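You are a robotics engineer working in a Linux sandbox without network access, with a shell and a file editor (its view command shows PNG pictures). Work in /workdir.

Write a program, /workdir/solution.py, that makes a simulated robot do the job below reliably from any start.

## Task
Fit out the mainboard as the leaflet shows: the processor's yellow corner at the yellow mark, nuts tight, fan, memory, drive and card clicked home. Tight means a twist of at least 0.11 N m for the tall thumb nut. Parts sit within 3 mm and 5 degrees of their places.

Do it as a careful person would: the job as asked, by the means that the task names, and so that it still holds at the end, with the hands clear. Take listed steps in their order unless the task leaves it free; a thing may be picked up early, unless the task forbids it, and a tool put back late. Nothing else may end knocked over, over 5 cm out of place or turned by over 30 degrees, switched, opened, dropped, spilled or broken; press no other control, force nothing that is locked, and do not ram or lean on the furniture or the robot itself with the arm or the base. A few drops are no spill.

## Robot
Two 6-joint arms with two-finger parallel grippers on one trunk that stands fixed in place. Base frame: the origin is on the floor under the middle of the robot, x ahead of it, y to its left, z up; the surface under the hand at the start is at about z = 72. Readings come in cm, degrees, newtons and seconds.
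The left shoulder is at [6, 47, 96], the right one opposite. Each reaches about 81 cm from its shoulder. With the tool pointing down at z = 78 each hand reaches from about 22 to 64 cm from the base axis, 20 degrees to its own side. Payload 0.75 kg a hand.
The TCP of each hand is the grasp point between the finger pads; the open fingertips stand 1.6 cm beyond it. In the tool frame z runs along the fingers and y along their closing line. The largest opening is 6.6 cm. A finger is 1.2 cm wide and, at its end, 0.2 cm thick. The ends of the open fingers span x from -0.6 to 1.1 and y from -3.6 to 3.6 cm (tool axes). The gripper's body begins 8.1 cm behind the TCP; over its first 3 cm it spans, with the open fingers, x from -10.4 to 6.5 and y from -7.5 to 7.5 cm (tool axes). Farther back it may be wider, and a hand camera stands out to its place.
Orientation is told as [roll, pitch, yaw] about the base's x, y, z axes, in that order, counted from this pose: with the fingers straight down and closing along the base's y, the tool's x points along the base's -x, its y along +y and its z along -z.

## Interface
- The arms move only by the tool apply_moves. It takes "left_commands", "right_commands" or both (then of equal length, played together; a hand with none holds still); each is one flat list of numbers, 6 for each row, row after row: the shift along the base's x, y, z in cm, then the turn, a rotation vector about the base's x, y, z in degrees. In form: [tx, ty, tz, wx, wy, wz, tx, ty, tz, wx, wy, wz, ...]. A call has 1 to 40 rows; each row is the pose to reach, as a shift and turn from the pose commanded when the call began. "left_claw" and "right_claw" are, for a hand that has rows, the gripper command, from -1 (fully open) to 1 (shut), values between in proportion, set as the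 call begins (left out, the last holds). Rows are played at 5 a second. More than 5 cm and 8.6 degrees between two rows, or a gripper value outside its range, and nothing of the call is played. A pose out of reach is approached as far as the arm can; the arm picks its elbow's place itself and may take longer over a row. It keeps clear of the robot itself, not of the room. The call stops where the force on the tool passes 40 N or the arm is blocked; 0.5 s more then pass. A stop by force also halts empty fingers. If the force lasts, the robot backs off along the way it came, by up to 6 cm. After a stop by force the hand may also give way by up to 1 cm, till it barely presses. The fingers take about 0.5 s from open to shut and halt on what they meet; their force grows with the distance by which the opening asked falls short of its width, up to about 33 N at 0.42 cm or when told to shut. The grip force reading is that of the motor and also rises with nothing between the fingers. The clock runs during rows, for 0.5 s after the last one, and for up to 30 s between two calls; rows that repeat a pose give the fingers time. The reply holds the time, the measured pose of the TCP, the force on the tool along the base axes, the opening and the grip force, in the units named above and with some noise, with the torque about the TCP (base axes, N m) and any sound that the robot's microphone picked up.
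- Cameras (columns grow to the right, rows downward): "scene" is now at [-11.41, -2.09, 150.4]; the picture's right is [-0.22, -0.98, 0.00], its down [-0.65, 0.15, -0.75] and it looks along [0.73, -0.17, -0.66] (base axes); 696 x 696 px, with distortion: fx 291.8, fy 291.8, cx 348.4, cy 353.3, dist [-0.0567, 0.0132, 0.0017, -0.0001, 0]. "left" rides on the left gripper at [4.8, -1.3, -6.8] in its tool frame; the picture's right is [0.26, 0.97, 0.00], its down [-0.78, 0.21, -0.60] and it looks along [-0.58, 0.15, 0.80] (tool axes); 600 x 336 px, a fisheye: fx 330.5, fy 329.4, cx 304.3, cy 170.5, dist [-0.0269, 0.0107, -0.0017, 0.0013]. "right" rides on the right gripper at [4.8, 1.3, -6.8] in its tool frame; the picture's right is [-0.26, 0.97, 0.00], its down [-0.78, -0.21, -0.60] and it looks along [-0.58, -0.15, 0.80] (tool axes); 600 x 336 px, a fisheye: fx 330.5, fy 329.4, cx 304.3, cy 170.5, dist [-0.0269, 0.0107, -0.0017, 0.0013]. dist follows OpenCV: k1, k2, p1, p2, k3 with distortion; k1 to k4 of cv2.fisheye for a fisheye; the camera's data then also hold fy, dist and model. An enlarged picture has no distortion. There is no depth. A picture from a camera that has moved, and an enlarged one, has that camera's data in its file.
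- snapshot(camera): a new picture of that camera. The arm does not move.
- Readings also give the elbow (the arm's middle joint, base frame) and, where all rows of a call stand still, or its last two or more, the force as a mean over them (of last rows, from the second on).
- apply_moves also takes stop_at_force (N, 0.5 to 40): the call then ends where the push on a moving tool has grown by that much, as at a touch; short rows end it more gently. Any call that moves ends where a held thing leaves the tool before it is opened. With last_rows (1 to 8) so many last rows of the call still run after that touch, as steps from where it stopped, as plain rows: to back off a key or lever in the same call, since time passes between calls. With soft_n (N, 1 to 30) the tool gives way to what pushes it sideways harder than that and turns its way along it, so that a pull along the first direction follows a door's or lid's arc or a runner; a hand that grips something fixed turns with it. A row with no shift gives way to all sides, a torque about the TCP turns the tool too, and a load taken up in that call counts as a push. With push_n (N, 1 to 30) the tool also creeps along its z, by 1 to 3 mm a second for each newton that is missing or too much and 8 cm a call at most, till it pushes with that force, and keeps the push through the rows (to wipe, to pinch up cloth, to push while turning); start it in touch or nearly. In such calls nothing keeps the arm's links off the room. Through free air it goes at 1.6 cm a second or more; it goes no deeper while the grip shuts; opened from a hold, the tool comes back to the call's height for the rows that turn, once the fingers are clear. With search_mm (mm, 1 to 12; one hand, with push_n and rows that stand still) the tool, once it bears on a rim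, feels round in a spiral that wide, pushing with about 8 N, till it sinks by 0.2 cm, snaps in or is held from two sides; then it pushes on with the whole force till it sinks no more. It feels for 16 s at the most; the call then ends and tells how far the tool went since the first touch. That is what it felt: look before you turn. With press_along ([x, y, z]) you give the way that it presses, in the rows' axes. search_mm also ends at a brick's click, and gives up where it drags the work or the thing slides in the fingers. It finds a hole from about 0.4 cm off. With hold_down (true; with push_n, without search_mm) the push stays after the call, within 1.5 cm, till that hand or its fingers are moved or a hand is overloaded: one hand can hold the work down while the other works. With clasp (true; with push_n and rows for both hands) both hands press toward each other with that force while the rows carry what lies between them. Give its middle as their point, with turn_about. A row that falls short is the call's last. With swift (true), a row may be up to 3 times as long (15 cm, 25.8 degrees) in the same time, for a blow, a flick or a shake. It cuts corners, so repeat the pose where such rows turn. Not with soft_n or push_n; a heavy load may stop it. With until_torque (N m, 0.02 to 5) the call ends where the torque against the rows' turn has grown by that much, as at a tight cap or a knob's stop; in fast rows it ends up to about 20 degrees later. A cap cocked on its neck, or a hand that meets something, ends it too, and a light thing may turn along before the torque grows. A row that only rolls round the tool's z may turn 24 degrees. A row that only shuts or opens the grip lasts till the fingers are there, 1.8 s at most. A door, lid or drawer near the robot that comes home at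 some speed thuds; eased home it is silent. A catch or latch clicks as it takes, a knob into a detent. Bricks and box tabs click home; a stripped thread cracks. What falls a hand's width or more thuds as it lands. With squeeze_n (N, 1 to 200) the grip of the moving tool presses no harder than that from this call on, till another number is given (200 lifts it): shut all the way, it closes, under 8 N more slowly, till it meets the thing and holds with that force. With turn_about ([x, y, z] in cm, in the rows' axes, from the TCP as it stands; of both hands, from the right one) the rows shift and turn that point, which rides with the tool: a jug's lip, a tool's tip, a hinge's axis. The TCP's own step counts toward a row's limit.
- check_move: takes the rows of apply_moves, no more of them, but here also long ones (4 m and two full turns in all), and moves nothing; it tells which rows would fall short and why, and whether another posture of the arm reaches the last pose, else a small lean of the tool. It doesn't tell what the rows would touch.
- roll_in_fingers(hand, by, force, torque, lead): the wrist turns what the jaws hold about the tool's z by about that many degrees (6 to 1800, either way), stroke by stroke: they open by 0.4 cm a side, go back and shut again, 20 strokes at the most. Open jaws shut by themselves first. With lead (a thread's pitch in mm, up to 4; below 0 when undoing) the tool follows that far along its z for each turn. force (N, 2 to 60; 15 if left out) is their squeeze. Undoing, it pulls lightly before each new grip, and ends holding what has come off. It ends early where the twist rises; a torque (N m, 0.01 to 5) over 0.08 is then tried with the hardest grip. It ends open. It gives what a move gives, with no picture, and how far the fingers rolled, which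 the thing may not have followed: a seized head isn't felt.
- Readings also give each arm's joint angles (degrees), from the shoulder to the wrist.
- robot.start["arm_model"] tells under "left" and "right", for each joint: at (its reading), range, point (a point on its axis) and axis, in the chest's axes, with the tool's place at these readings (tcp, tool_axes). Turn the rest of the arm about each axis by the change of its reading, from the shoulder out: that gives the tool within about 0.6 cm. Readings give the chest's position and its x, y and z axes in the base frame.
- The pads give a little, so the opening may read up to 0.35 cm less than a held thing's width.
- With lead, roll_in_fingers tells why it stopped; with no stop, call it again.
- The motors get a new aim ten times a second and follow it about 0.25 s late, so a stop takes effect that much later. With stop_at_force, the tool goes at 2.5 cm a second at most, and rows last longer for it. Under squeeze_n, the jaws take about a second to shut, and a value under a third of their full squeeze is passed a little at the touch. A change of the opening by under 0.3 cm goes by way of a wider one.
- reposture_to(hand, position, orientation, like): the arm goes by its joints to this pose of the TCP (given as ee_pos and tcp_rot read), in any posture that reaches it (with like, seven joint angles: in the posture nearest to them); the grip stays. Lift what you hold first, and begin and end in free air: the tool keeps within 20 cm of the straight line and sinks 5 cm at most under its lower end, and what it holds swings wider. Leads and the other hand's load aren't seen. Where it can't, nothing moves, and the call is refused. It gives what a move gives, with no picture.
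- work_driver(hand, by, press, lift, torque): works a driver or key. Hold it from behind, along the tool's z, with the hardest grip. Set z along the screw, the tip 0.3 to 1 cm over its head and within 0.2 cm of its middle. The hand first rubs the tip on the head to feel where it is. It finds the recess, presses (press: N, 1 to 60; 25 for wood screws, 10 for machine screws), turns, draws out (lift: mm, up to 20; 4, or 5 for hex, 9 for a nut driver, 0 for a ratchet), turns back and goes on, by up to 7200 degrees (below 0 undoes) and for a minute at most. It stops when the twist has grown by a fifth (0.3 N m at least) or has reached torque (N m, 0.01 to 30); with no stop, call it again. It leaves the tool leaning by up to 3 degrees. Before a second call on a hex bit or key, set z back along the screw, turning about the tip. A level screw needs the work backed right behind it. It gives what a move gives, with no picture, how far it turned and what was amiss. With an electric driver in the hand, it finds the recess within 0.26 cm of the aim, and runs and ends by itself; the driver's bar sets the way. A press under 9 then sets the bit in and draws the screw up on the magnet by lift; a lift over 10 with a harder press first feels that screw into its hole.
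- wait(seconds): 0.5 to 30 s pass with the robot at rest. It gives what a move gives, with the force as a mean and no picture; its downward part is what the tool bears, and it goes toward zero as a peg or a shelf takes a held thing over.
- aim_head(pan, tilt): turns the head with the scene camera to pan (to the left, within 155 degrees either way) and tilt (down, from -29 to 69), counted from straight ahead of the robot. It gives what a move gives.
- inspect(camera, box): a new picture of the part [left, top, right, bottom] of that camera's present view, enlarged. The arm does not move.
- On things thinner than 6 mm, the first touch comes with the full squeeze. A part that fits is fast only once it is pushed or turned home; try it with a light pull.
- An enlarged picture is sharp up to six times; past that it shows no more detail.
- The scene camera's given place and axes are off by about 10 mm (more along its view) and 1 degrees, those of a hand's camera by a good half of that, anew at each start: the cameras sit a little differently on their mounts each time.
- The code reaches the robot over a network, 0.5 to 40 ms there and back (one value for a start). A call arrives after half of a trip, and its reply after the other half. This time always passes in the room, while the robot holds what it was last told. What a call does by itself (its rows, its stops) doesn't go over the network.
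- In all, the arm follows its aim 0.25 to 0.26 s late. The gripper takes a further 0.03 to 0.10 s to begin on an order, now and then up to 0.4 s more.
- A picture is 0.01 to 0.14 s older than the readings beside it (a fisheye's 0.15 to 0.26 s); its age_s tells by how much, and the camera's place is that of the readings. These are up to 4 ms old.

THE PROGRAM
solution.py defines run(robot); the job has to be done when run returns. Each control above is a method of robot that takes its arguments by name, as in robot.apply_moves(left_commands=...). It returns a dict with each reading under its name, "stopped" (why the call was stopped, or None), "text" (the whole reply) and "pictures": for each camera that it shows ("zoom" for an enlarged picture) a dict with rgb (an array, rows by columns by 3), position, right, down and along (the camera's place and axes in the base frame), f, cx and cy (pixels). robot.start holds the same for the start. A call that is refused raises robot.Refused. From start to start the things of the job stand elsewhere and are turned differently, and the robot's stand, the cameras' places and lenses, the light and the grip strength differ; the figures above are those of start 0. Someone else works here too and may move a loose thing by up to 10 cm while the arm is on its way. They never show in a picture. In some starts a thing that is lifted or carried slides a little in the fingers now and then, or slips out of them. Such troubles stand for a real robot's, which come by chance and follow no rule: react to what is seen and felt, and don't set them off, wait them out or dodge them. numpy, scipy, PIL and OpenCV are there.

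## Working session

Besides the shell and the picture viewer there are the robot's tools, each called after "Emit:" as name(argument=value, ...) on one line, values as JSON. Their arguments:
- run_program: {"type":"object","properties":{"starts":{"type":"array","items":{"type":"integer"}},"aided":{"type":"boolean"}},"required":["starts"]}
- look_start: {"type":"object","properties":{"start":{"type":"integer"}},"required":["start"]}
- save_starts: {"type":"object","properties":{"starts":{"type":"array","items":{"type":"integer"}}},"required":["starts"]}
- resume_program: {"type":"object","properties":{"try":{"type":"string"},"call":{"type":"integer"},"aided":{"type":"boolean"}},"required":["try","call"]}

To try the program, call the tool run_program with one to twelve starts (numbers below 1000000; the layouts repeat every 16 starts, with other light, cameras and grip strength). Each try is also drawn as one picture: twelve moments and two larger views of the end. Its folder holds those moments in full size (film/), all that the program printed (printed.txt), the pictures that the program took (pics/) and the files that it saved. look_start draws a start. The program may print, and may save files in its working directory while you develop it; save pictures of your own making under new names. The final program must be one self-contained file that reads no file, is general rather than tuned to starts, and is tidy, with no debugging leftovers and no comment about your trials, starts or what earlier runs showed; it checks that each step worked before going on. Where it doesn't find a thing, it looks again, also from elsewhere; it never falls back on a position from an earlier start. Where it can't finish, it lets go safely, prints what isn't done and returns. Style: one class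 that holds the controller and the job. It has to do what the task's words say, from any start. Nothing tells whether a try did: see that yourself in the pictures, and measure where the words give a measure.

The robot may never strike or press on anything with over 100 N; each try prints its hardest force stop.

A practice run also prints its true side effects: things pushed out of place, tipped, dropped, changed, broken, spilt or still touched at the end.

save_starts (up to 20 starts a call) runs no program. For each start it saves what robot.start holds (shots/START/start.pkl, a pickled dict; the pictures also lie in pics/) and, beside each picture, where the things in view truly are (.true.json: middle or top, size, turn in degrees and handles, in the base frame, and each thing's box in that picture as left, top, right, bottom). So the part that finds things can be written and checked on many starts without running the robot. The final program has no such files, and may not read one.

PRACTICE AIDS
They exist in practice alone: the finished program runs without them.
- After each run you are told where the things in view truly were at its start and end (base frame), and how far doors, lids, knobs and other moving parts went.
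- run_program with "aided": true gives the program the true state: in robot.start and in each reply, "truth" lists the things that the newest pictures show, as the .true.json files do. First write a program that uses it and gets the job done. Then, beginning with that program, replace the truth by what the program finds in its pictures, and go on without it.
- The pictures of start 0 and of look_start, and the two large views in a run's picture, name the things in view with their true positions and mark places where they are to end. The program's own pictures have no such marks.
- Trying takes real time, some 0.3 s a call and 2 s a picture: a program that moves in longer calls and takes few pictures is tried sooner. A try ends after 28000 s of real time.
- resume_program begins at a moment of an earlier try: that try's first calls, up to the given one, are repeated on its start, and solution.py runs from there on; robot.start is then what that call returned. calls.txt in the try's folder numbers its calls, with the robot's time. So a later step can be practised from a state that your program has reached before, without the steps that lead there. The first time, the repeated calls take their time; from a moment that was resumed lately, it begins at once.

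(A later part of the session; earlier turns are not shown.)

```bash
cd /workdir; cat src/f_class.py
```

```text
# ---------------------------------------------------------------- the controller and the job

# What keeps the joints from their aims: their sag and their dead bands (degrees), the arm's weight and a load (N).
LAG = np.r_[0, -.7, np.zeros(4), .14, 1.2, .3, .08, .16, .11, 4, 0]
LAG_DOUBT = np.r_[.03, .5, .3, .3, .3, .05, .04, .15, .07, .04, .05, .04, 2, 0]
LAG_DRIFT = np.r_[.04, .35, .2, .2, .2, .05, .02, .12, .04, .02, .02, .02, 0, 0]
LAG_NOISE = np.array([.07, .2, .12, .12, .12, .15])
LOAD = 13
STIFFNESS = np.array([3.2, 4.5, 4.5, 1, 1, .3])
ROLL_FRICTION = .03
DETOUR = 4
# What is unknown of each arm: its base's pose, its joints' zeros, its camera's mount, a rest that varies with posture,
# and how the mainboard has slid since it was last seen.
BASE, ZEROS, MOUNT_ERROR, REST, SLIDE = (slice(k, k + 6) for k in range(0, 30, 6))
ERRORS = np.r_[1.2, 1.2, 1.2, .2, .2, 1.2, 1.5, 1, 1, 3, 2, 3, .4, .4, .8, .6, .6, .6, .07, .07, .07, .2, .2, .2, [.001] * 6]


class Fitter:
    """Fits out the mainboard. It works in the mainboard's frame, and learns each arm's errors from its pictures."""

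    def __init__(self, robot):
        self.robot, self.reply = robot, robot.start
        self.scene, self.base, self.kit_pose, self.snaps, self.move = None, np.eye(4), np.eye(4), 0, None
        self.board, self.kit, self.room = shape(mainboard()), shape(kit_board()), shape(surroundings(), 50)
        self.kinds = parts()
        self.things = [Record(kind=kind, form=kind.form, pose=None if k or kind.stands else kind.home, near=kind.home[:3, 3],
                              grip=None, done=False, missed=[], tries=0) for kind in self.kinds for k in range(len(kind.places))]
        chest = pose(self.reply['chest position'], np.transpose(self.reply['chest axes']))
        self.left, self.right = self.hands = [self.new_hand(side, chest) for side in ('left', 'right')]

    def new_hand(self, side, chest):
        arm, camera = arm_of(self.reply['arm_model'][side], chest), view_of(self.reply['pictures'][side])
        tool = self.read_tool(side)
        return Record(side=side, arm=arm, camera=camera, mount=inv(tool) @ camera.pose, aim=tool,
                      q=inverse(arm, tool)[0], row=None, lag=LAG.copy(), lag_doubt=np.diag(LAG_DOUBT ** 2),
                      gap=OPEN, grasp=None, held=None, source=None, error=0 * ERRORS, doubt=np.diag(ERRORS ** 2),
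                      seen_at=np.zeros(6))

    @property
    def bench(self):
        return [(self.board, np.eye(4)), (self.kit, self.kit_pose)]

    # ------------------------------------------------------------ where the hands are

    def read_tool(self, side):
        turn = Rotation.from_euler('xyz', self.reply[side + '_tcp_rot'], degrees=True).as_matrix()
        return pose(self.reply[side + '_ee_pos'], turn @ DOWN)

    def tool(self, hand, q=None, error=None):
        """The true pose of the tool at the given (or present) joint readings."""
        q, error = hand.q if q is None else q, hand.error if error is None else error
        return offset(error[BASE] + error[SLIDE]) @ self.base @ nudge(forward(hand.arm, q + error[ZEROS])[0], error[REST])

    def joints(self, hand, T):
        """The joint readings at which the tool truly is at T, and the room that the arm has there."""
        flange = nudge(inv(offset(hand.error[BASE]) @ self.base) @ T, -hand.error[REST])
        return inverse(hand.arm, flange, hand.error[ZEROS])

    def eye(self, hand, error=None):
        """The pose of the hand's camera in the tool's frame."""
        return hand.mount @ offset((hand.error if error is None else error)[MOUNT_ERROR])

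    # ------------------------------------------------------------ moving

    def spaced(self, hand, path, scale):
        """Rows of joint aims, with more put in where a step would be too long."""
        rows = []
        for start, end in zip([hand.row, *path], path):
            step = step_to(forward(hand.arm, end)[0], forward(hand.arm, start)[0]) / scale
            rows.extend(np.linspace(start, end, int(max(np.linalg.norm(step[:3]) / 4.7, np.linalg.norm(step[3:]) / 8.3)) + 2)[1:])
        return rows

    def command(self, paths, **options):
        """Plays rows of joint aims for one hand or both; tells why they were stopped, if they were."""
        paths = [(hand, self.spaced(hand, path, 3 if 'swift' in options else 1)) for hand, path in paths]
        length = max(len(path) for _, path in paths)
        for first in range(0, length, 40):
            for hand, path in paths:
                aims = [forward(hand.arm, path[min(k, len(path) - 1)])[0] for k in range(first, min(first + 40, length))]
                options[hand.side + '_commands'] = np.ravel([step_to(T, hand.aim) for T in aims]).tolist()
                options[hand.side + '_claw'] = 1 - 2 * hand.gap / OPEN
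                hand.aim, hand.row = aims[-1], path[-1]
            self.take_in(self.robot.apply_moves(**options))
            stopped = self.reply['stopped'] or 'out of reach' in self.reply['text'] and 'out of reach'
            if stopped or 'push_n' in options:
                for hand, _ in paths:
                    self.take_over(hand)
            if stopped:
                return stopped

    def take_in(self, reply):
        self.reply, self.snaps = reply, self.snaps + ('snap' in reply['text'].partition('heard:')[2])
        for hand in self.hands:
            q = np.array(reply[hand.side + '_joint angles'])[JOINTS]
            rest = reply[hand.side + '_ee_pos'] - forward(hand.arm, q)[0][:3, 3]
            hand.q = q + np.linalg.pinv(jacobian(hand.arm, q)[:3], 0.15) @ rest

    def take_over(self, hand):
        """Sets the commanded pose anew, to the one at which the arm rests where it is."""
        hand.row, before = self.aim_for(hand, hand.q), hand.q
        hand.aim = forward(hand.arm, hand.row)[0]
        turn = Rotation.from_matrix(hand.aim[:3, :3] @ DOWN).as_euler('xyz', degrees=True)
        self.take_in(self.robot.reposture_to(hand=hand.side, position=hand.aim[:3, 3].tolist(), orientation=turn.tolist(),
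                                             like=self.reply[hand.side + '_joint angles']))
        self.say('took over', hand.q - before)  #DEV

    def lag_terms(self, hand, q, heading):
        """How each cause of lag adds to the lead that the joints need at q, going the way of heading."""
        lift = jacobian(hand.arm, q)[2] / (100 * DEG * STIFFNESS)
        return np.c_[np.eye(6), np.diag(heading * np.ones(6)), lift, lift]

    def aim_for(self, hand, q, heading=0):
        return q + self.lag_terms(hand, q, heading) @ hand.lag

    def lead_rows(self, hand, path, exact):
        """Rows that draw the joints along a path in spite of their lag; exact ones take up the slack first."""
        steps = np.diff([hand.q, *path], axis=0)
        headings = np.sign(steps) * (np.abs(steps).sum(0) / 0.1).clip(0, 1)
        rows = [self.aim_for(hand, q, heading) for q, heading in zip(path, headings)]
        before = [self.aim_for(hand, hand.q, headings[0])] * exact
        return before + rows + rows[-1:] * 3, headings[-1]

    def follow(self, hand, path, exact=False):
        """Moves through free air along joint rows, comes to rest with the joints unloaded, and learns their lag."""
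        rows, heading = self.lead_rows(hand, path, exact)
        drift = np.abs(path[-1] - hand.q).max() / 60 + 0.01
        stopped = self.command([(hand, rows + [self.aim_for(hand, path[-1])])])
        if stopped:
            raise RuntimeError(stopped)
        hand.lag_doubt += np.diag(LAG_DRIFT ** 2) * drift
        terms = self.lag_terms(hand, path[-1], heading)
        noise = np.diag((LAG_NOISE * (1 if exact else 2)) ** 2 + 100 * (np.abs(heading) < 1))
        miss, weight = path[-1] - hand.q, inv(terms @ hand.lag_doubt @ terms.T + noise)
        gain = hand.lag_doubt @ terms.T @ weight / max(miss @ weight @ miss / 12, 1)
        hand.lag = hand.lag + gain @ miss
        hand.lag_doubt = hand.lag_doubt - gain @ terms @ hand.lag_doubt
        self.say('    follow', int(exact), len(path), 'miss', place(self.tool(hand), TIP) - place(self.tool(hand, path[-1]), TIP), 'dq', hand.q - path[-1], heading.round(1), 'lag', hand.lag[[1, 2, 3, 4, 7, 8, 12]])  #DEV

    def straight(self, hand, goal, speed, start=None):
        """Joint rows for a straight line of the tool, at a speed in cm a second."""
        start = self.tool(hand) if start is None else start
        step = step_to(goal, start)
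        count = int(max(np.linalg.norm(step[:3]) * 5 / speed, np.linalg.norm(step[3:]) / 6)) + 1
        return self.joints(hand, np.array([nudge(start, step * (k + 1) / count) for k in range(count)]))[0]

    def slide(self, hand, goal, speed=4):
        return self.follow(hand, self.straight(hand, goal, speed), exact=speed < 10)

    def come_down(self, hand, goal, point, within):
        """Lowers the tool to a pose, again if need be, till a point of it is within bounds along the axes of approach."""
        axes = approach(goal)
        for _ in range(4):
            if (self.tool(hand) - goal)[:3, 3] @ axes[:, 2] < 0.2:
                self.slide(hand, shifted(goal, 0.7 * axes[:, 2]))
            self.slide(hand, goal)
            miss = np.linalg.norm((place(goal, point) - place(self.tool(hand), point)) @ axes / within)
            if miss < 1:
                break
        return miss

    def sweep(self, hand, start, end):
        """Joint rows between two postures, as few as the limits on a row allow."""
        for count in range(int(np.abs(end - start).max() / 12) + 1, 200):
            path = np.linspace(start, end, count + 1)
            poses = [forward(hand.arm, q)[0] for q in path]
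            steps = np.array([step_to(b, a) for a, b in zip(poses, poses[1:])])
            if np.linalg.norm(steps[:, :3], axis=1).max() < 3.2 and np.linalg.norm(steps[:, 3:], axis=1).max() < 7:
                return path[1:]

    def standing(self, but=None):
        """The shapes and poses of all that stands on the table."""
        return self.bench + [(thing.form, thing.pose) for thing in self.things if thing.pose is not None and thing is not but]

    def clearance(self, points, but=None, wide=1.0):
        return min(distance(self.room, np.eye(4), points, min(wide, 1.5)),
                   *(distance(form, T, points, wide) for form, T in self.standing(but)))

    def body(self, hand):
        """Points on the gripper and on what it holds, in the tool's frame."""
        points = gripper_points(self.opening(hand))
        return points if hand.held is None else np.r_[points, place(hand.held.grip, hand.held.kind.skin)]

    def raised(self, hand, T, rise):
        """T raised, and drawn toward the shoulder as far as the arm needs."""
        inward, ways = unit((place(self.base, hand.arm.shoulder) - T[:3, 3]) * [1, 1, 0]), np.arange(0, 15, .25)
        tries = np.array([shifted(T, max(rise, 0) * Z + way * inward) for way in ways])
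        room = np.minimum(self.joints(hand, tries)[1], min(self.joints(hand, T)[1], 10))
        return tries[np.argmax(room + 9 * room.clip(None, 0) - ways)]

    def route(self, hand, goal):
        """Joint rows to a pose, as low as keeps the gripper and its load clear on the way."""
        start, body, best = self.tool(hand), self.body(hand), None

        def room(path):
            return min((self.clearance(place(self.tool(hand, q), body), wide=2.5) for q in path), default=3)

        least = np.clip(0.8 * room([hand.q, self.joints(hand, goal)[0]]), 0.05, 1.2)
        for level in sorted({T[2, 3] + rise for T in (start, goal) for rise in (0, 3, 6, 10, 15)}):
            up, over = (self.raised(hand, T, level - T[2, 3]) for T in (start, goal))
            ends = self.joints(hand, np.array([up, over]))[0]
            rise = list(self.straight(hand, up, 12)) if level > start[2, 3] else []
            fall = list(self.straight(hand, goal, 12, over)) if level > goal[2, 3] else []
            across = list(self.sweep(hand, *ends))
            clear = min(room([ends[0], *across]) - 1.2, room(rise + fall[:-1]) - least)
            if best is None or clear > best[0]:
                best = clear, np.array(rise + across + fall)
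            if clear >= 0:
                break
        return best[1]

    def parking(self, hand):
        return self.base @ pose(hand.arm.shoulder + [19, 0, 4], DOWN)

    def park(self, *hands):
        self.command([(hand, self.route(hand, self.parking(hand))) for hand in hands])

    def travel(self, hand, goal):
        """Goes to a pose in free air, after the other hand has made room."""
        other = self.other(hand)
        if other.held is None and np.linalg.norm(step_to(self.tool(other), self.parking(other))[:3]) > 8:
            self.park(other)
        return self.follow(hand, self.route(hand, goal))

    def other(self, hand):
        return self.left if hand is self.right else self.right

    # ------------------------------------------------------------ seeing

    def picture(self, hand, points=None):
        """A picture from a hand's camera, enlarged about the given points, with the camera's pose as known."""
        hand.camera.pose = self.tool(hand) @ self.eye(hand)
        if points is None:
            view = view_of(self.robot.snapshot(camera=hand.side)['pictures'][hand.side])
        else:
            view = view_of(self.robot.inspect(camera=hand.side, box=frame(hand.camera, points))['pictures']['zoom'])
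        view.pose, view.gain = hand.camera.pose, hand.camera.gain
        return view

    def learn(self, hand, where, find):
        """Corrects the arm's errors from a shape that is found in a picture, and whose pose there depends on them."""
        prior = where(hand.error)
        slopes = np.transpose([step_to(where(hand.error + 0.01 * e), prior) / 0.01 for e in np.eye(len(ERRORS))])
        cov = slopes @ hand.doubt @ slopes.T + spread(0.01, 0.05)
        found = find(prior, cov)
        self.say('learn', round(found.support, 2), round(found.seen), step_to(found.pose, prior))  #DEV
        if found.support < 0.5:
            return False
        gain = hand.doubt @ slopes.T @ inv(cov)
        for _ in range(3):
            hand.error = hand.error + gain @ step_to(found.pose, where(hand.error)) * 0.97
        hand.doubt = hand.doubt - gain @ (cov - found.cov) @ gain.T
        return True

    def find_fingers(self, hand, views):
        """Learns how the camera sits on the hand from the pose of the open fingers that suits all the views best."""
        jaws, backdrop = shape(fingers(OPEN)), [(shape([box(500, 500, (60, 61), WHITE)], 1000), np.eye(4))]
        for view in views:
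            view.pose = hand.mount

        def find(prior, cov):
            guesses = [fit(view, jaws, prior, cov, backdrop, 6).pose for view in views]
            rounds = [[refine(view, jaws, guess, prior, cov, backdrop, (3, 2)) for view in views] for guess in guesses]
            return max(max(rounds, key=lambda fits: sum(f.support for f in fits)), key=lambda f: f.support)

        return self.learn(hand, lambda error: hand.mount @ inv(self.eye(hand, error)), find)

    def look(self, hand, points=None):
        """Takes a picture and, if the mainboard is in it, sharpens what is known of the hand's pose."""
        view = self.picture(hand, points)
        kept = np.exp(-np.abs(hand.q - hand.seen_at).max() / 25 - 0.05)
        fading = np.ones(len(ERRORS))
        fading[REST] = kept
        hand.error, hand.seen_at = hand.error * fading, hand.q
        hand.doubt = hand.doubt * np.outer(fading, fading) + np.diag((1 - fading ** 2) * ERRORS ** 2)
        jaws, view.placed = shape(fingers(self.opening(hand))), False
        view.jaws = jaws, self.tool(hand)
        others = self.in_the_way(view)
        edges = outline(view, self.board, np.eye(4), others, count=200)
        if (np.abs(edges.points[:, :2]).max(1) < 11).sum() * edges.gap > 1000:
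            for _ in range(2):
                view.placed = self.learn(hand, lambda error: view.pose @ inv(self.tool(hand, None, error) @ self.eye(hand, error)),
                                         lambda prior, cov: fit(view, self.board, prior, cov, others))
                if view.placed:
                    self.follow_board(hand)
                    break
                hand.doubt[REST, REST] += spread(0.3, 1)
        view.pose = hand.camera.pose = self.tool(hand) @ self.eye(hand)
        view.jaws = jaws, self.tool(hand)
        balance(view, self.bench, self.in_the_way(view))
        hand.camera.gain = view.gain
        return view

    def doubt_board(self, shift):
        """Allows for the mainboard having slid by about so much."""
        for hand in self.hands:
            hand.doubt[SLIDE, SLIDE] += spread((1, 1, 0), (0, 0, 3)) * shift ** 2

    def follow_board(self, hand):
        """Takes over the slide of the mainboard that a hand has seen: in its frame, all else has moved."""
        slide, other = offset(hand.error[SLIDE]), self.other(hand)
        self.base, self.kit_pose, self.scene.pose = (slide @ T for T in (self.base, self.kit_pose, self.scene.pose))
        for thing in self.things:
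            if thing.pose is not None and (np.abs(thing.pose[:2, 3]) > self.board.high[1, :2]).any():
                thing.pose = slide @ thing.pose
        if np.abs(hand.error[SLIDE]).max() > .1: self.say('SLID', hand.error[SLIDE], step_to(self.kit_pose, np.eye(4)))  #DEV
        hand.error[SLIDE], left = 0, np.ones(len(ERRORS))
        left[SLIDE] = np.sqrt(np.diag(hand.doubt) / np.diag(other.doubt))[SLIDE].clip(0, 1)
        other.doubt = other.doubt * np.outer(left, left)

    def vantage(self, hand, target, away, twist=0):
        """A pose from which the hand's camera sees a point from about so far away, or None."""
        eye, out = self.eye(hand)[:3, 3], target - place(self.base, hand.arm.shoulder)
        poses, costs = [], []
        for lean in (0, 15, 30, 45):
            for roll in (0, -30, 30, -60, 60):
                turn = pose(turn=np.arctan2(out[1], out[0]) / DEG * Z) @ pose(turn=-lean * Y) @ pose(turn=DOWN)
                turn = turn @ pose(turn=(twist + roll) * Z)
                for extra in (0, 4, 8, 14):
                    poses.append(shifted(turn, target - place(turn, eye + unit(TIP + X - eye) * (away + extra))))
                    costs.append(lean / 30 + abs(roll) / 30 + extra / 4)
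        costs, body = costs + self.reach_cost(hand, np.array(poses)), self.body(hand)
        return next((poses[k] for k in np.argsort(costs)
                     if np.isfinite(costs[k]) and self.clearance(place(poses[k], body)) > 2.9), None)

    def calibrate(self, hand):
        """Looks at the fingers, and at the mainboard from several sides, till the arm's errors are known."""
        views, seen = [view_of(self.robot.start['pictures'][hand.side]), self.picture(hand)], 0
        for twist, away in ((-50, 24), (50, 19), (0, 21), (-80, 20), (80, 23)):
            self.travel(hand, self.vantage(hand, BOARD_TOP * Z, away, twist))
            if views and self.find_fingers(hand, views + [self.picture(hand)]):
                views = []
            seen += not views and self.look(hand).placed
            if seen == 2:
                return
        raise RuntimeError(f"the {hand.side} camera doesn't find the mainboard")

    def opening(self, hand):
        return hand.gap if hand.held is None else self.reply[hand.side + '_finger_gap']

    def holder(self, thing):
        return next((hand for hand in self.hands if hand.held is thing), None)

    def pose_of(self, thing):
        holder = self.holder(thing)
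        return thing.pose if holder is None else self.tool(holder) @ thing.grip

    def in_the_way(self, view, but=None):
        """The shapes that may hide something in a view."""
        found = [(thing.form, self.pose_of(thing)) for thing in self.things if thing is not but]
        found += [(shape(gripper(self.opening(hand)), 9), self.tool(hand)) for hand in self.hands
                  if hand.held and view.pose is not hand.camera.pose]
        found = [(form, T) for form, T in found
                 if T is not None and in_picture(view, project(view, place(T, form.corners)), -20).any()]
        return found + ([view.jaws] if view.jaws else [])

    # ------------------------------------------------------------ finding the mainboard and the parts

    def scene_view(self, middle):
        """An enlarged picture from the head of the region round a point."""
        box = frame(self.scene, middle + [(x, y, z) for x, y in square(16, 17) for z in (-1, 3)])
        view = view_of(self.robot.inspect(camera='scene', box=box)['pictures']['zoom'])
        view.pose, view.gain, view.middle = self.scene.pose, self.scene.gain, middle
        return view

    def find_board(self):
        """Sets up the mainboard's frame from the head's pictures, and gives the pictures."""
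        for pan in (None, 0, -25, 25):
            if pan is not None:
                self.take_in(self.robot.aim_head(pan=pan, tilt=50))
            self.scene = view_of(self.robot.snapshot(camera='scene')['pictures']['scene'])
            found = search(self.scene, self.board, [0 * Z], 360, np.array([45, 0, TABLE + KIT_TOP]), 40)
            self.say('board', found.score)  #DEV
            if found.score > 0.15:
                break
        else:
            raise RuntimeError("the mainboard isn't in sight")
        given, bench, cov, views = self.scene.pose, shape(mainboard() + kit_board()), spread(1, 1.5), []
        for middle in REGIONS:
            self.scene.pose = inv(found.pose) @ self.scene.pose
            views.append(self.scene_view(middle))
            found = fit(views[-1], bench, np.eye(4), cov)
            cov = found.cov
        self.scene.pose = inv(found.pose) @ self.scene.pose
        level = pose(turn=step_to(given, self.scene.pose)[5] * Z)
        ray = -place(level, self.scene.pose[:3, 3])
        self.base = inv(shifted(level, given[:3, 3] + ray * (TABLE - given[2, 3]) / ray[2]))
        for view in views:
            view.pose = self.scene.pose
        return views

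    def lookouts(self, near, views):
        """Ever more pictures in which a thing may be: the given ones, one round where it was, and some from the hands."""
        yield from sorted(views, key=lambda view: np.linalg.norm(view.middle - near))
        yield self.scene_view(near)
        for middle in (near, *(region - 6 * X for region in REGIONS)):
            hand = min(self.hands, key=lambda hand: np.linalg.norm(place(self.base, hand.arm.shoulder) - middle))
            hand.gap, outlook = OPEN, self.vantage(hand, middle, 32)
            if outlook is not None:
                self.travel(hand, outlook)
                yield Record(**vars(self.look(hand)), middle=middle)

    def come_to_rest(self, thing, T, view):
        """Settles how far from the camera a thing is: it stands in a holder or rests on what is under it."""
        ray = place(T, thing.form.centre) - view.pose[:3, 3]
        low = shifted(T, ray * (KIT_TOP - T[2, 3]) / ray[2])
        if T[2, 2] > 0.99 and np.linalg.norm(HOLDERS - (inv(self.kit_pose) @ low)[:2, 3], axis=1).min() < 0.6:
            return pose(low[:3, 3], step_to(T, np.eye(4))[5] * Z)
        return lower_along(thing.form, T, ray, height_map(self.standing(thing)))

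    def credible(self, thing, found):
        """Whether a find is good enough; it must be better where a hand has looked for the thing in vain."""
        return found.score > 0.1 and found.score > (0.1 if found.support > 0.8 else 0.2) + 0.05 * sum(
            np.linalg.norm(place(found.pose, thing.form.centre) - spot) < 2.5 for spot in thing.missed)

    def find(self, thing, views):
        """Looks for a thing in one picture after another."""
        for view in self.lookouts(thing.near, views):
            for turns, period in thing.kind.rests:
                found = search(view, thing.form, turns, period, view.middle, 20, self.in_the_way(view, thing))
                self.say('search', thing.kind.name, view.middle, len(turns), round(float(found.score), 2))  #DEV
                if self.credible(thing, found):
                    thing.pose = self.come_to_rest(thing, found.pose, view)
                    self.say('found', thing.pose[:3, 3], step_to(thing.pose, np.eye(4))[3:])  #DEV
                    return
        raise RuntimeError(f"a {thing.kind.name} isn't in sight")

    def survey(self, views):
        """Finds the parts that have yet to be fitted, and checks those that were found before."""
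        for view in views:
            balance(view, self.bench, self.in_the_way(view))
        self.scene.gain = views[0].gain
        loose = [thing for thing in self.things if not thing.done]
        for thing in loose:
            if thing.pose is not None:
                thing.near = np.r_[thing.pose[:2, 3], KIT_TOP]
                view = min(views, key=lambda view: np.linalg.norm(view.middle - thing.near))
                found = judge(view, thing.form, thing.pose, spread(0.4, 1), spread(0.6, 8), self.in_the_way(view, thing))
                self.say('check', thing.kind.name, round(float(found.score), 2))  #DEV
                if self.credible(thing, found):
                    thing.pose = self.come_to_rest(thing, found.pose, view)
                elif found.score < 0.11 or self.move is None or thing is self.move.thing:
                    thing.pose = None
        for thing in loose:
            if thing.pose is None:
                self.find(thing, views)
```

```bash
cd /workdir; sed -n 248,280p src/g_handle.py; cat src/e_parts.py; cat src/e_arm.py; cat dev/harness.py; cat tools/dev.sh tools/res.sh
```

```text
    def let_go(self, hand):
        thing = hand.held
        self.relax(hand)
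        thing.pose = self.pose_of(thing)
        self.set_load(hand, None)
        self.set_gap(hand, hand.grasp.gap)
        self.slide(hand, self.over(thing, self.tool(hand), 1))

    def sits(self, thing, goal):
        """Whether a thing is seen to be down in its place."""
        off = min((step_to(self.pose_of(thing) @ turn, goal) for turn in thing.kind.turns), key=lambda step: abs(step[5]))
        if np.hypot(*off[:2]) < 2: self.say('sits', off)  #DEV
        return np.hypot(*off[:2]) < 0.17 and off[2] < 0.55 * thing.kind.entry and np.hypot(*off[3:5]) < 3.5 and (
            abs(off[5]) < 3 or len(thing.kind.turns) > 4)

    def click_home(self, hand, goal, snaps):
        """Presses the held thing down ever harder till it is heard to snap in."""
        thing = hand.held
        for force in (8, 15, 22):
            if self.snaps == snaps and force == 15 and self.pose_of(thing)[2, 3] > goal[2, 3] + 0.35:
                self.feel_in(hand, 10)
            if self.snaps == snaps:
                here = self.pose_of(thing)
                self.bear_down(hand, shifted(here, min(goal[2, 3] - here[2, 3], 0) * Z), force)
        return self.snaps > snaps

    def lay_in(self, hand, goal):
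        """Sees whether the held thing is down in its place; if it isn't, and no nut, feels for the place."""
        thing = hand.held
        for feel in (not thing.kind.screws, False):
            self.relax(hand)
            self.sight(hand, thing, .08, 1, 3)
            if self.sits(thing, goal) or not feel:


# ---------------------------------------------------------------- how the parts are held, and where they go

# A nut goes down its stud by so much, is down after so many degrees, and is tight at this twist.
SCREW_TRAVEL, RUN_DOWN, TIGHT = .43, 2570, .11
NUT_GAP, PINCH = 2.3, np.array([.15, 0, 1.15])


def pinches(tip, closing, width, most, approach=-Z, cost=0.0, aside=()):
    """Tool poses in a part's frame, pitched about the closing line, with the fingertips' lowest corner at tip or aside of it."""
    found = []
    for y in (closing, -closing):
        for pitch in np.arange(-most, most + 1, 5):
            z = place(pose(turn=y * pitch), approach)
            turn = np.c_[np.cross(y, z), y, z]
            at = np.array(tip) - approach * 0.5 * abs(np.sin(pitch * DEG)) - turn @ TIP
            for shift in (0, *aside, *np.negative(aside)):
                found.append(Record(pose=pose(at + shift * np.cross(y, approach), turn), width=width,
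                                    pitch=pitch, shift=shift,  #DEV
                                    gap=min(OPEN, width + 1.2), cost=cost + (pitch / 20) ** 2 + (shift / 1.5) ** 2))
    return found


def nut_pinches():
    """Tool poses round a nut's head. Those cost more in which the head hides the nut's foot from the camera."""
    return [Record(pose=pose(3.1 * Z, pitch * Y) @ pose(turn=DOWN) @ pose(.35 * Z - TIP), width=1.6, gap=2.8,
                   pitch=pitch, shift=0,  #DEV
                   cost=min((pitch / 20) ** 2, 8) + 8 * (5 < pitch < 55)) for pitch in range(-115, 116, 5)]


def part(name, solids, turns, home, places, entry, weight, grasps, lying=(), clicks=False, screws=False, skew=0):
    """A kind of part. It looks the same after each of `turns` turns, and meets its place `entry` above the seat.

    It may also rest in the `lying` turns, and may be taken askew by `skew` degrees, as the fingers set it straight."""
    form = shape(solids)
    grasps = [g for g in grasps if apart(form, np.eye(4), place(g.pose, gripper_points(min(OPEN, g.width + 1)))) > 0.1]
    tilted = [(pose(turn=15 * axis) @ pose(turn=turn))[:3, :3] for turn in (0 * Z, *lying) for axis in (X, -X, Y, -Y)]
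    return Record(name=name, form=form, skin=skin(form), grasps=grasps, places=[pose(at) for at in places], clicks=clicks,
                  turns=np.array([pose(turn=360 * k / turns * Z) for k in range(turns)]), home=home,
                  rests=[([0 * Z], 360 / turns), (lying, 360), (tilted, 360)], entry=entry, weight=weight, skew=skew,
                  lying=lying, screws=screws, stands=home[1, 3] > 0)


def parts():
    """The kinds of parts, in the leaflet's order."""
    seat, slots = np.array([*SOCKET, BOARD_TOP + .4]), BOARD_TOP + .2
    cooler, pedestal = seat + .45 * Z, pose((*PEDESTAL, KIT_TOP + 1))

    def both(tip, width, most, **more):
        return pinches(tip, X, width, most, **more) + pinches(tip, Y, width, most, **more)

    return [
        part('processor', processor(), 1, pedestal, [seat], .3, .3, both((0, 0, 0), 3.75, 35), skew=20),
        part('heatsink', heatsink(), 2, pedestal, [cooler], 1.35, 2, both((0, 0, 1), 5.64, 45, aside=[1.4]), skew=15),
        part('nut', nut(), 24, pedestal, [cooler + (x, y, .45 + SCREW_TRAVEL) for x, y in square(*STUDS)], .5, .3,
             nut_pinches() + pinches((-.2, 0, 1.9), Z, 3.8, 0, -X, cost=10), [82 * Y], screws=True),
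        part('fan', fan(), 4, pedestal, [cooler + 2.4 * Z], .5, .3, pinches((0, 0, .3), Y, 5, 40), clicks=True, skew=25),
        part('stick', stick(), 1, pose((*STICK_HOLDERS[0], KIT_TOP), -90 * Z), [(*at, slots) for at in MEMORY_SLOTS], .6, .3,
             pinches((0, 0, 2.2), Y, .7, 30, aside=[1.6])
             + [g for k in (1, -1) for g in pinches((0, .25 * k, 1.8), Z, 3.6, 35, k * Y, aside=[1.6, 3.2])],
             [90 * X, -90 * X], True),
        part('drive', drive(), 1, pose((*DRIVE_HOLDER, KIT_TOP)), [(*DRIVE_PORT, slots)], .6, .1,
             pinches((0, 0, 2.2), X, .8, 30) + pinches((0, 0, 2.2), Y, 2.6, 55, cost=.5), [90 * Y], True),
        part('card', card(), 1, pose((*CARD_HOLDER, KIT_TOP)), [(*CARD_SLOT, slots)], .6, 1.5,
             pinches((-.7, 0, 4.4), X, 1.55, 30, aside=[1.6, 3]) + pinches((-.55, 0, 3.1), Z, 6.2, 35, -X, aside=[1.6, 3])
             + pinches((-.3, 0, 3.6), Z, 4.66, 35, X, aside=[1.6, 3]), [-90 * Y, 90 * Y], True)]

# ---------------------------------------------------------------- the arms' kinematics

DOWN = np.diag([-1.0, 1.0, -1.0])
JOINTS = [0, 1, 3, 4, 5, 6]


def arm_of(model, chest):
    """An arm's joint axes, ranges and link lengths, from the robot's description of it."""
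    points, axes = place(chest, np.array(model['point'])[JOINTS]), unit(np.array(model['axis'])[JOINTS]) @ chest[:3, :3].T
    at, tool = np.array(model['at'])[JOINTS], chest @ pose(model['tcp'], np.transpose(model['tool_axes']))
    upper, fore = points[2] - points[1], points[4] - points[2]
    return Record(shoulder=points[1], sense=np.sign(axes[0, 2]), range=np.array(model['range'])[JOINTS],
                  upper=np.linalg.norm(upper), fore=np.linalg.norm(fore), hand=np.linalg.norm(tool[:3, 3] - points[4]),
                  crank=np.arccos(unit(upper) @ unit(fore)) / DEG - at[2])


def forward(arm, q):
    """The tool's pose at joint angles q, and the joints' places and axes."""
    s = arm.sense
    links = [(0, s * Z, q[0]), (0, Y, q[1] - arm.crank), (arm.upper, Y, q[2] + arm.crank),
             (0, s * Z, q[3]), (arm.fore, Y, q[4]), (0, s * Z, q[5])]
    T, points, axes = pose(arm.shoulder), [], []
    for length, axis, angle in links:
        T = T @ pose(length * Z, axis * angle)
        points.append(T[:3, 3])
        axes.append(T[:3, :3] @ axis)
    return T @ pose(arm.hand * Z), np.array(points), np.array(axes)


def jacobian(arm, q):
    """The tool's step (cm, degrees) for a degree of each joint."""
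    T, points, axes = forward(arm, q)
    return np.r_[np.cross(axes, T[:3, 3] - points).T * DEG, axes.T]


def inverse(arm, T, offsets=0):
    """Joint readings for tool poses (elbow up), and by how many degrees they stay clear of limits and full stretch."""
    wrist = T[..., :3, 3] - arm.hand * T[..., :3, 2] - arm.shoulder
    out, up = np.hypot(wrist[..., 0], wrist[..., 1]), wrist[..., 2]
    fold = (out ** 2 + up ** 2 - arm.upper ** 2 - arm.fore ** 2) / (2 * arm.upper * arm.fore)
    bend = np.arccos(fold.clip(-1, 1))
    swing = np.arctan2(wrist[..., 1], wrist[..., 0])
    lean = np.arctan2(out, up) - np.arctan2(arm.fore * np.sin(bend), arm.upper + arm.fore * np.cos(bend))
    fore = Rotation.from_euler('ZY', np.stack([swing, lean + bend], -1).reshape(-1, 2)).as_matrix()
    rest = np.swapaxes(fore, 1, 2).reshape(*swing.shape, 3, 3) @ T[..., :3, :3]
    q = np.stack([arm.sense * swing, lean + arm.crank * DEG, bend - arm.crank * DEG,
                  arm.sense * np.arctan2(rest[..., 1, 2], rest[..., 0, 2]), np.arccos(rest[..., 2, 2].clip(-1, 1)),
                  arm.sense * np.arctan2(rest[..., 2, 1], -rest[..., 2, 0])], -1) / DEG - offsets
    room = np.minimum(q - arm.range[:, 0], arm.range[:, 1] - q).min(-1)
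    trunk = np.linalg.norm((wrist + arm.shoulder)[..., :2], axis=-1)
    room = np.minimum.reduce([room, bend / DEG - 8 - 100 * (fold - 1).clip(0), q[..., 4] - 12, 100 - np.abs(q[..., 3]),
                              3 * (trunk - 21)])
    return q, room


def approach(tool):
    """The axes by which a tool comes to a thing: across its closing line, along that line, and up at right angles to it."""
    up = unit(Z - tool[:3, 1] * tool[2, 1])
    return np.c_[np.cross(tool[:3, 1], up), tool[:3, 1], up]
exec(open('/workdir/dev/lib.py').read())
exec(compile(''.join(open(f).read() for f in sorted(glob.glob('/workdir/src/[f-y]_*.py'))), 'fitter', 'exec'))
import traceback
class Proxy:
    def __init__(s, robot):
        s.robot, s.start, s.Refused, s.log, s.n = robot, robot.start, robot.Refused, [], 0
        s.file = open('log.txt', 'w'); s.t0 = time.time(); s.now = robot.start.get('time_s', 0)
    def say(s, *a): print(f'[{s.n} {s.now:.0f}s]', *a, file=s.file, flush=True)
    def __getattr__(s, name):
        def call(**k):
            r = getattr(s.robot, name)(**k); s.n += 1; s.now = r.get('time_s', s.now)
            s.log.append((name, k, {a: b for a, b in r.items() if a != 'pictures'}))
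            if name not in ('snapshot', 'inspect'):
                odd = [l for l in r['text'].split('\n') if not l.startswith(('time_s', 'left_', 'right_', 'chest', 'head pan', 'left joints allow', 'right joints allow'))]
                odd = [l.replace('(the readings are from after the stop); the commanded pose is now the measured one', '') for l in odd if l and not l.startswith('stops so far')]
                if odd: s.say(name, odd)
            return r
        return call
def truth_things(f, truth):
    b = np.array([t['centre'] for t in truth if t['name'] == 'test mainboard'][0]); B = pose([b[0], b[1], 72])
    return B, [(KIND[t['name']], inv(B) @ true_pose(t), t) for t in truth if t['name'] in KIND]
def _say(self, *a): self.robot.say(*a)
def _show(self, view, thing=None, T=None, prior=None):
    v = Record(**vars(view) | dict(rgb=cv2.imencode('.png', view.rgb.astype(np.uint8))[1], blurred={}, jaws=None))
    pickle.dump((v, thing and thing.kind.name, T, prior, [(t.kind.name, self.pose_of(t)) for t in self.things if t is not thing], [(self.tool(h), self.opening(h), h.held is thing) for h in self.hands if h.camera.pose is view.pose]), open(f'view_{self.robot.n:04d}.pkl', 'wb'))
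    things = [(self.board, np.eye(4))] + ([(thing.form, T)] if thing is not None else []) + ([view.jaws] if view.jaws else [])
    cv2.imwrite(f'ov_{self.robot.n:04d}.jpg', overlay(view, things, self.in_the_way(view, thing)[:-1] + self.bench[1:], s=1, count=400), [1, 92])
Fitter.say, Fitter.show = _say, _show
def _nut_truth(self, thing):
    if not getattr(self.robot, 'watch', False): return ''
    x = [x for x in self.robot.snapshot(camera=self.move.hand.side)['truth'] if x['name'] == 'tall thumb nut']
    p = place(inv(self.base), thing.pose[:3, 3]); a = min(x, key=lambda a: np.linalg.norm(np.array(a['centre']) - p), default=None)
    return a and (a['centre'], a['yaw'])
Fitter.nut_truth = _nut_truth
def checkpoint(f, name=''):
    class Pk(pickle.Pickler):
        def persistent_id(s, o):
            for k in f.kinds:
                if o is k: return ('kind', k.name)
                if o is k.form: return ('form', k.name)
    d = {k: v for k, v in f.__dict__.items() if k not in ('robot', 'bench', 'room', 'board', 'kit', 'kinds')}
    for v in [f.scene] + [h.camera for h in f.hands]: v.blurred = {}; v.rgb = np.zeros(v.rgb.shape, np.uint8)
    d['reply'] = {k: v for k, v in f.reply.items() if k != 'pictures'}
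    import gzip
    with gzip.open(f'state_{f.robot.n}.pkl', 'wb') as o: Pk(o).dump(d)
    f.say('checkpoint', name)
def restore(R, run, call):
    import gzip
    f = Fitter.__new__(Fitter); f.kinds = parts(); K = {k.name: k for k in f.kinds}
    class Up(pickle.Unpickler):
        def persistent_load(s, p): return K[p[1]] if p[0] == 'kind' else K[p[1]].form
    f.__dict__.update(Up(gzip.open(glob.glob(f'/workdir/runs/{run}*/state_{call}.pkl')[0], 'rb')).load())
    f.robot = R; R.n = call; R.now = f.reply['time_s']
    f.board, f.kit, f.room = shape(mainboard()), shape(kit_board()), shape(surroundings(), 50)
    return f
def aided_start(R):
    f = Fitter(R); B, TH = truth_things(f, R.start['truth']); f.base = inv(B)
    for x in f.things: x.pose = None
    for k, T, t in TH: next(x for x in f.things if x.kind.name == k and x.pose is None).pose = T
    return f
#!/bin/bash
# dev.sh 'python statements on f'
python - "$@" <<'P'
import sys
open('/workdir/solution.py','w').write(f'''exec(open('/workdir/dev/harness.py').read())
def run(robot):
    R=Proxy(robot); R.say('wall', time.strftime('%X')); f=Fitter(R); {sys.argv[1] if len(sys.argv)>1 else 'pass'}
    f.run(); R.say('wall', time.strftime('%X'))
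    pickle.dump(R.log,open('log.pkl','wb'))
''')
P
#!/bin/bash
# res.sh run call [pre]
python - "$@" <<'P'
import sys
s=open('/workdir/dev/resume.py').read().replace('RUN',sys.argv[1]).replace('CALL',sys.argv[2]).replace('PRE',sys.argv[3] if len(sys.argv)>3 else 'pass')
open('/workdir/solution.py','w').write(s)
P
```

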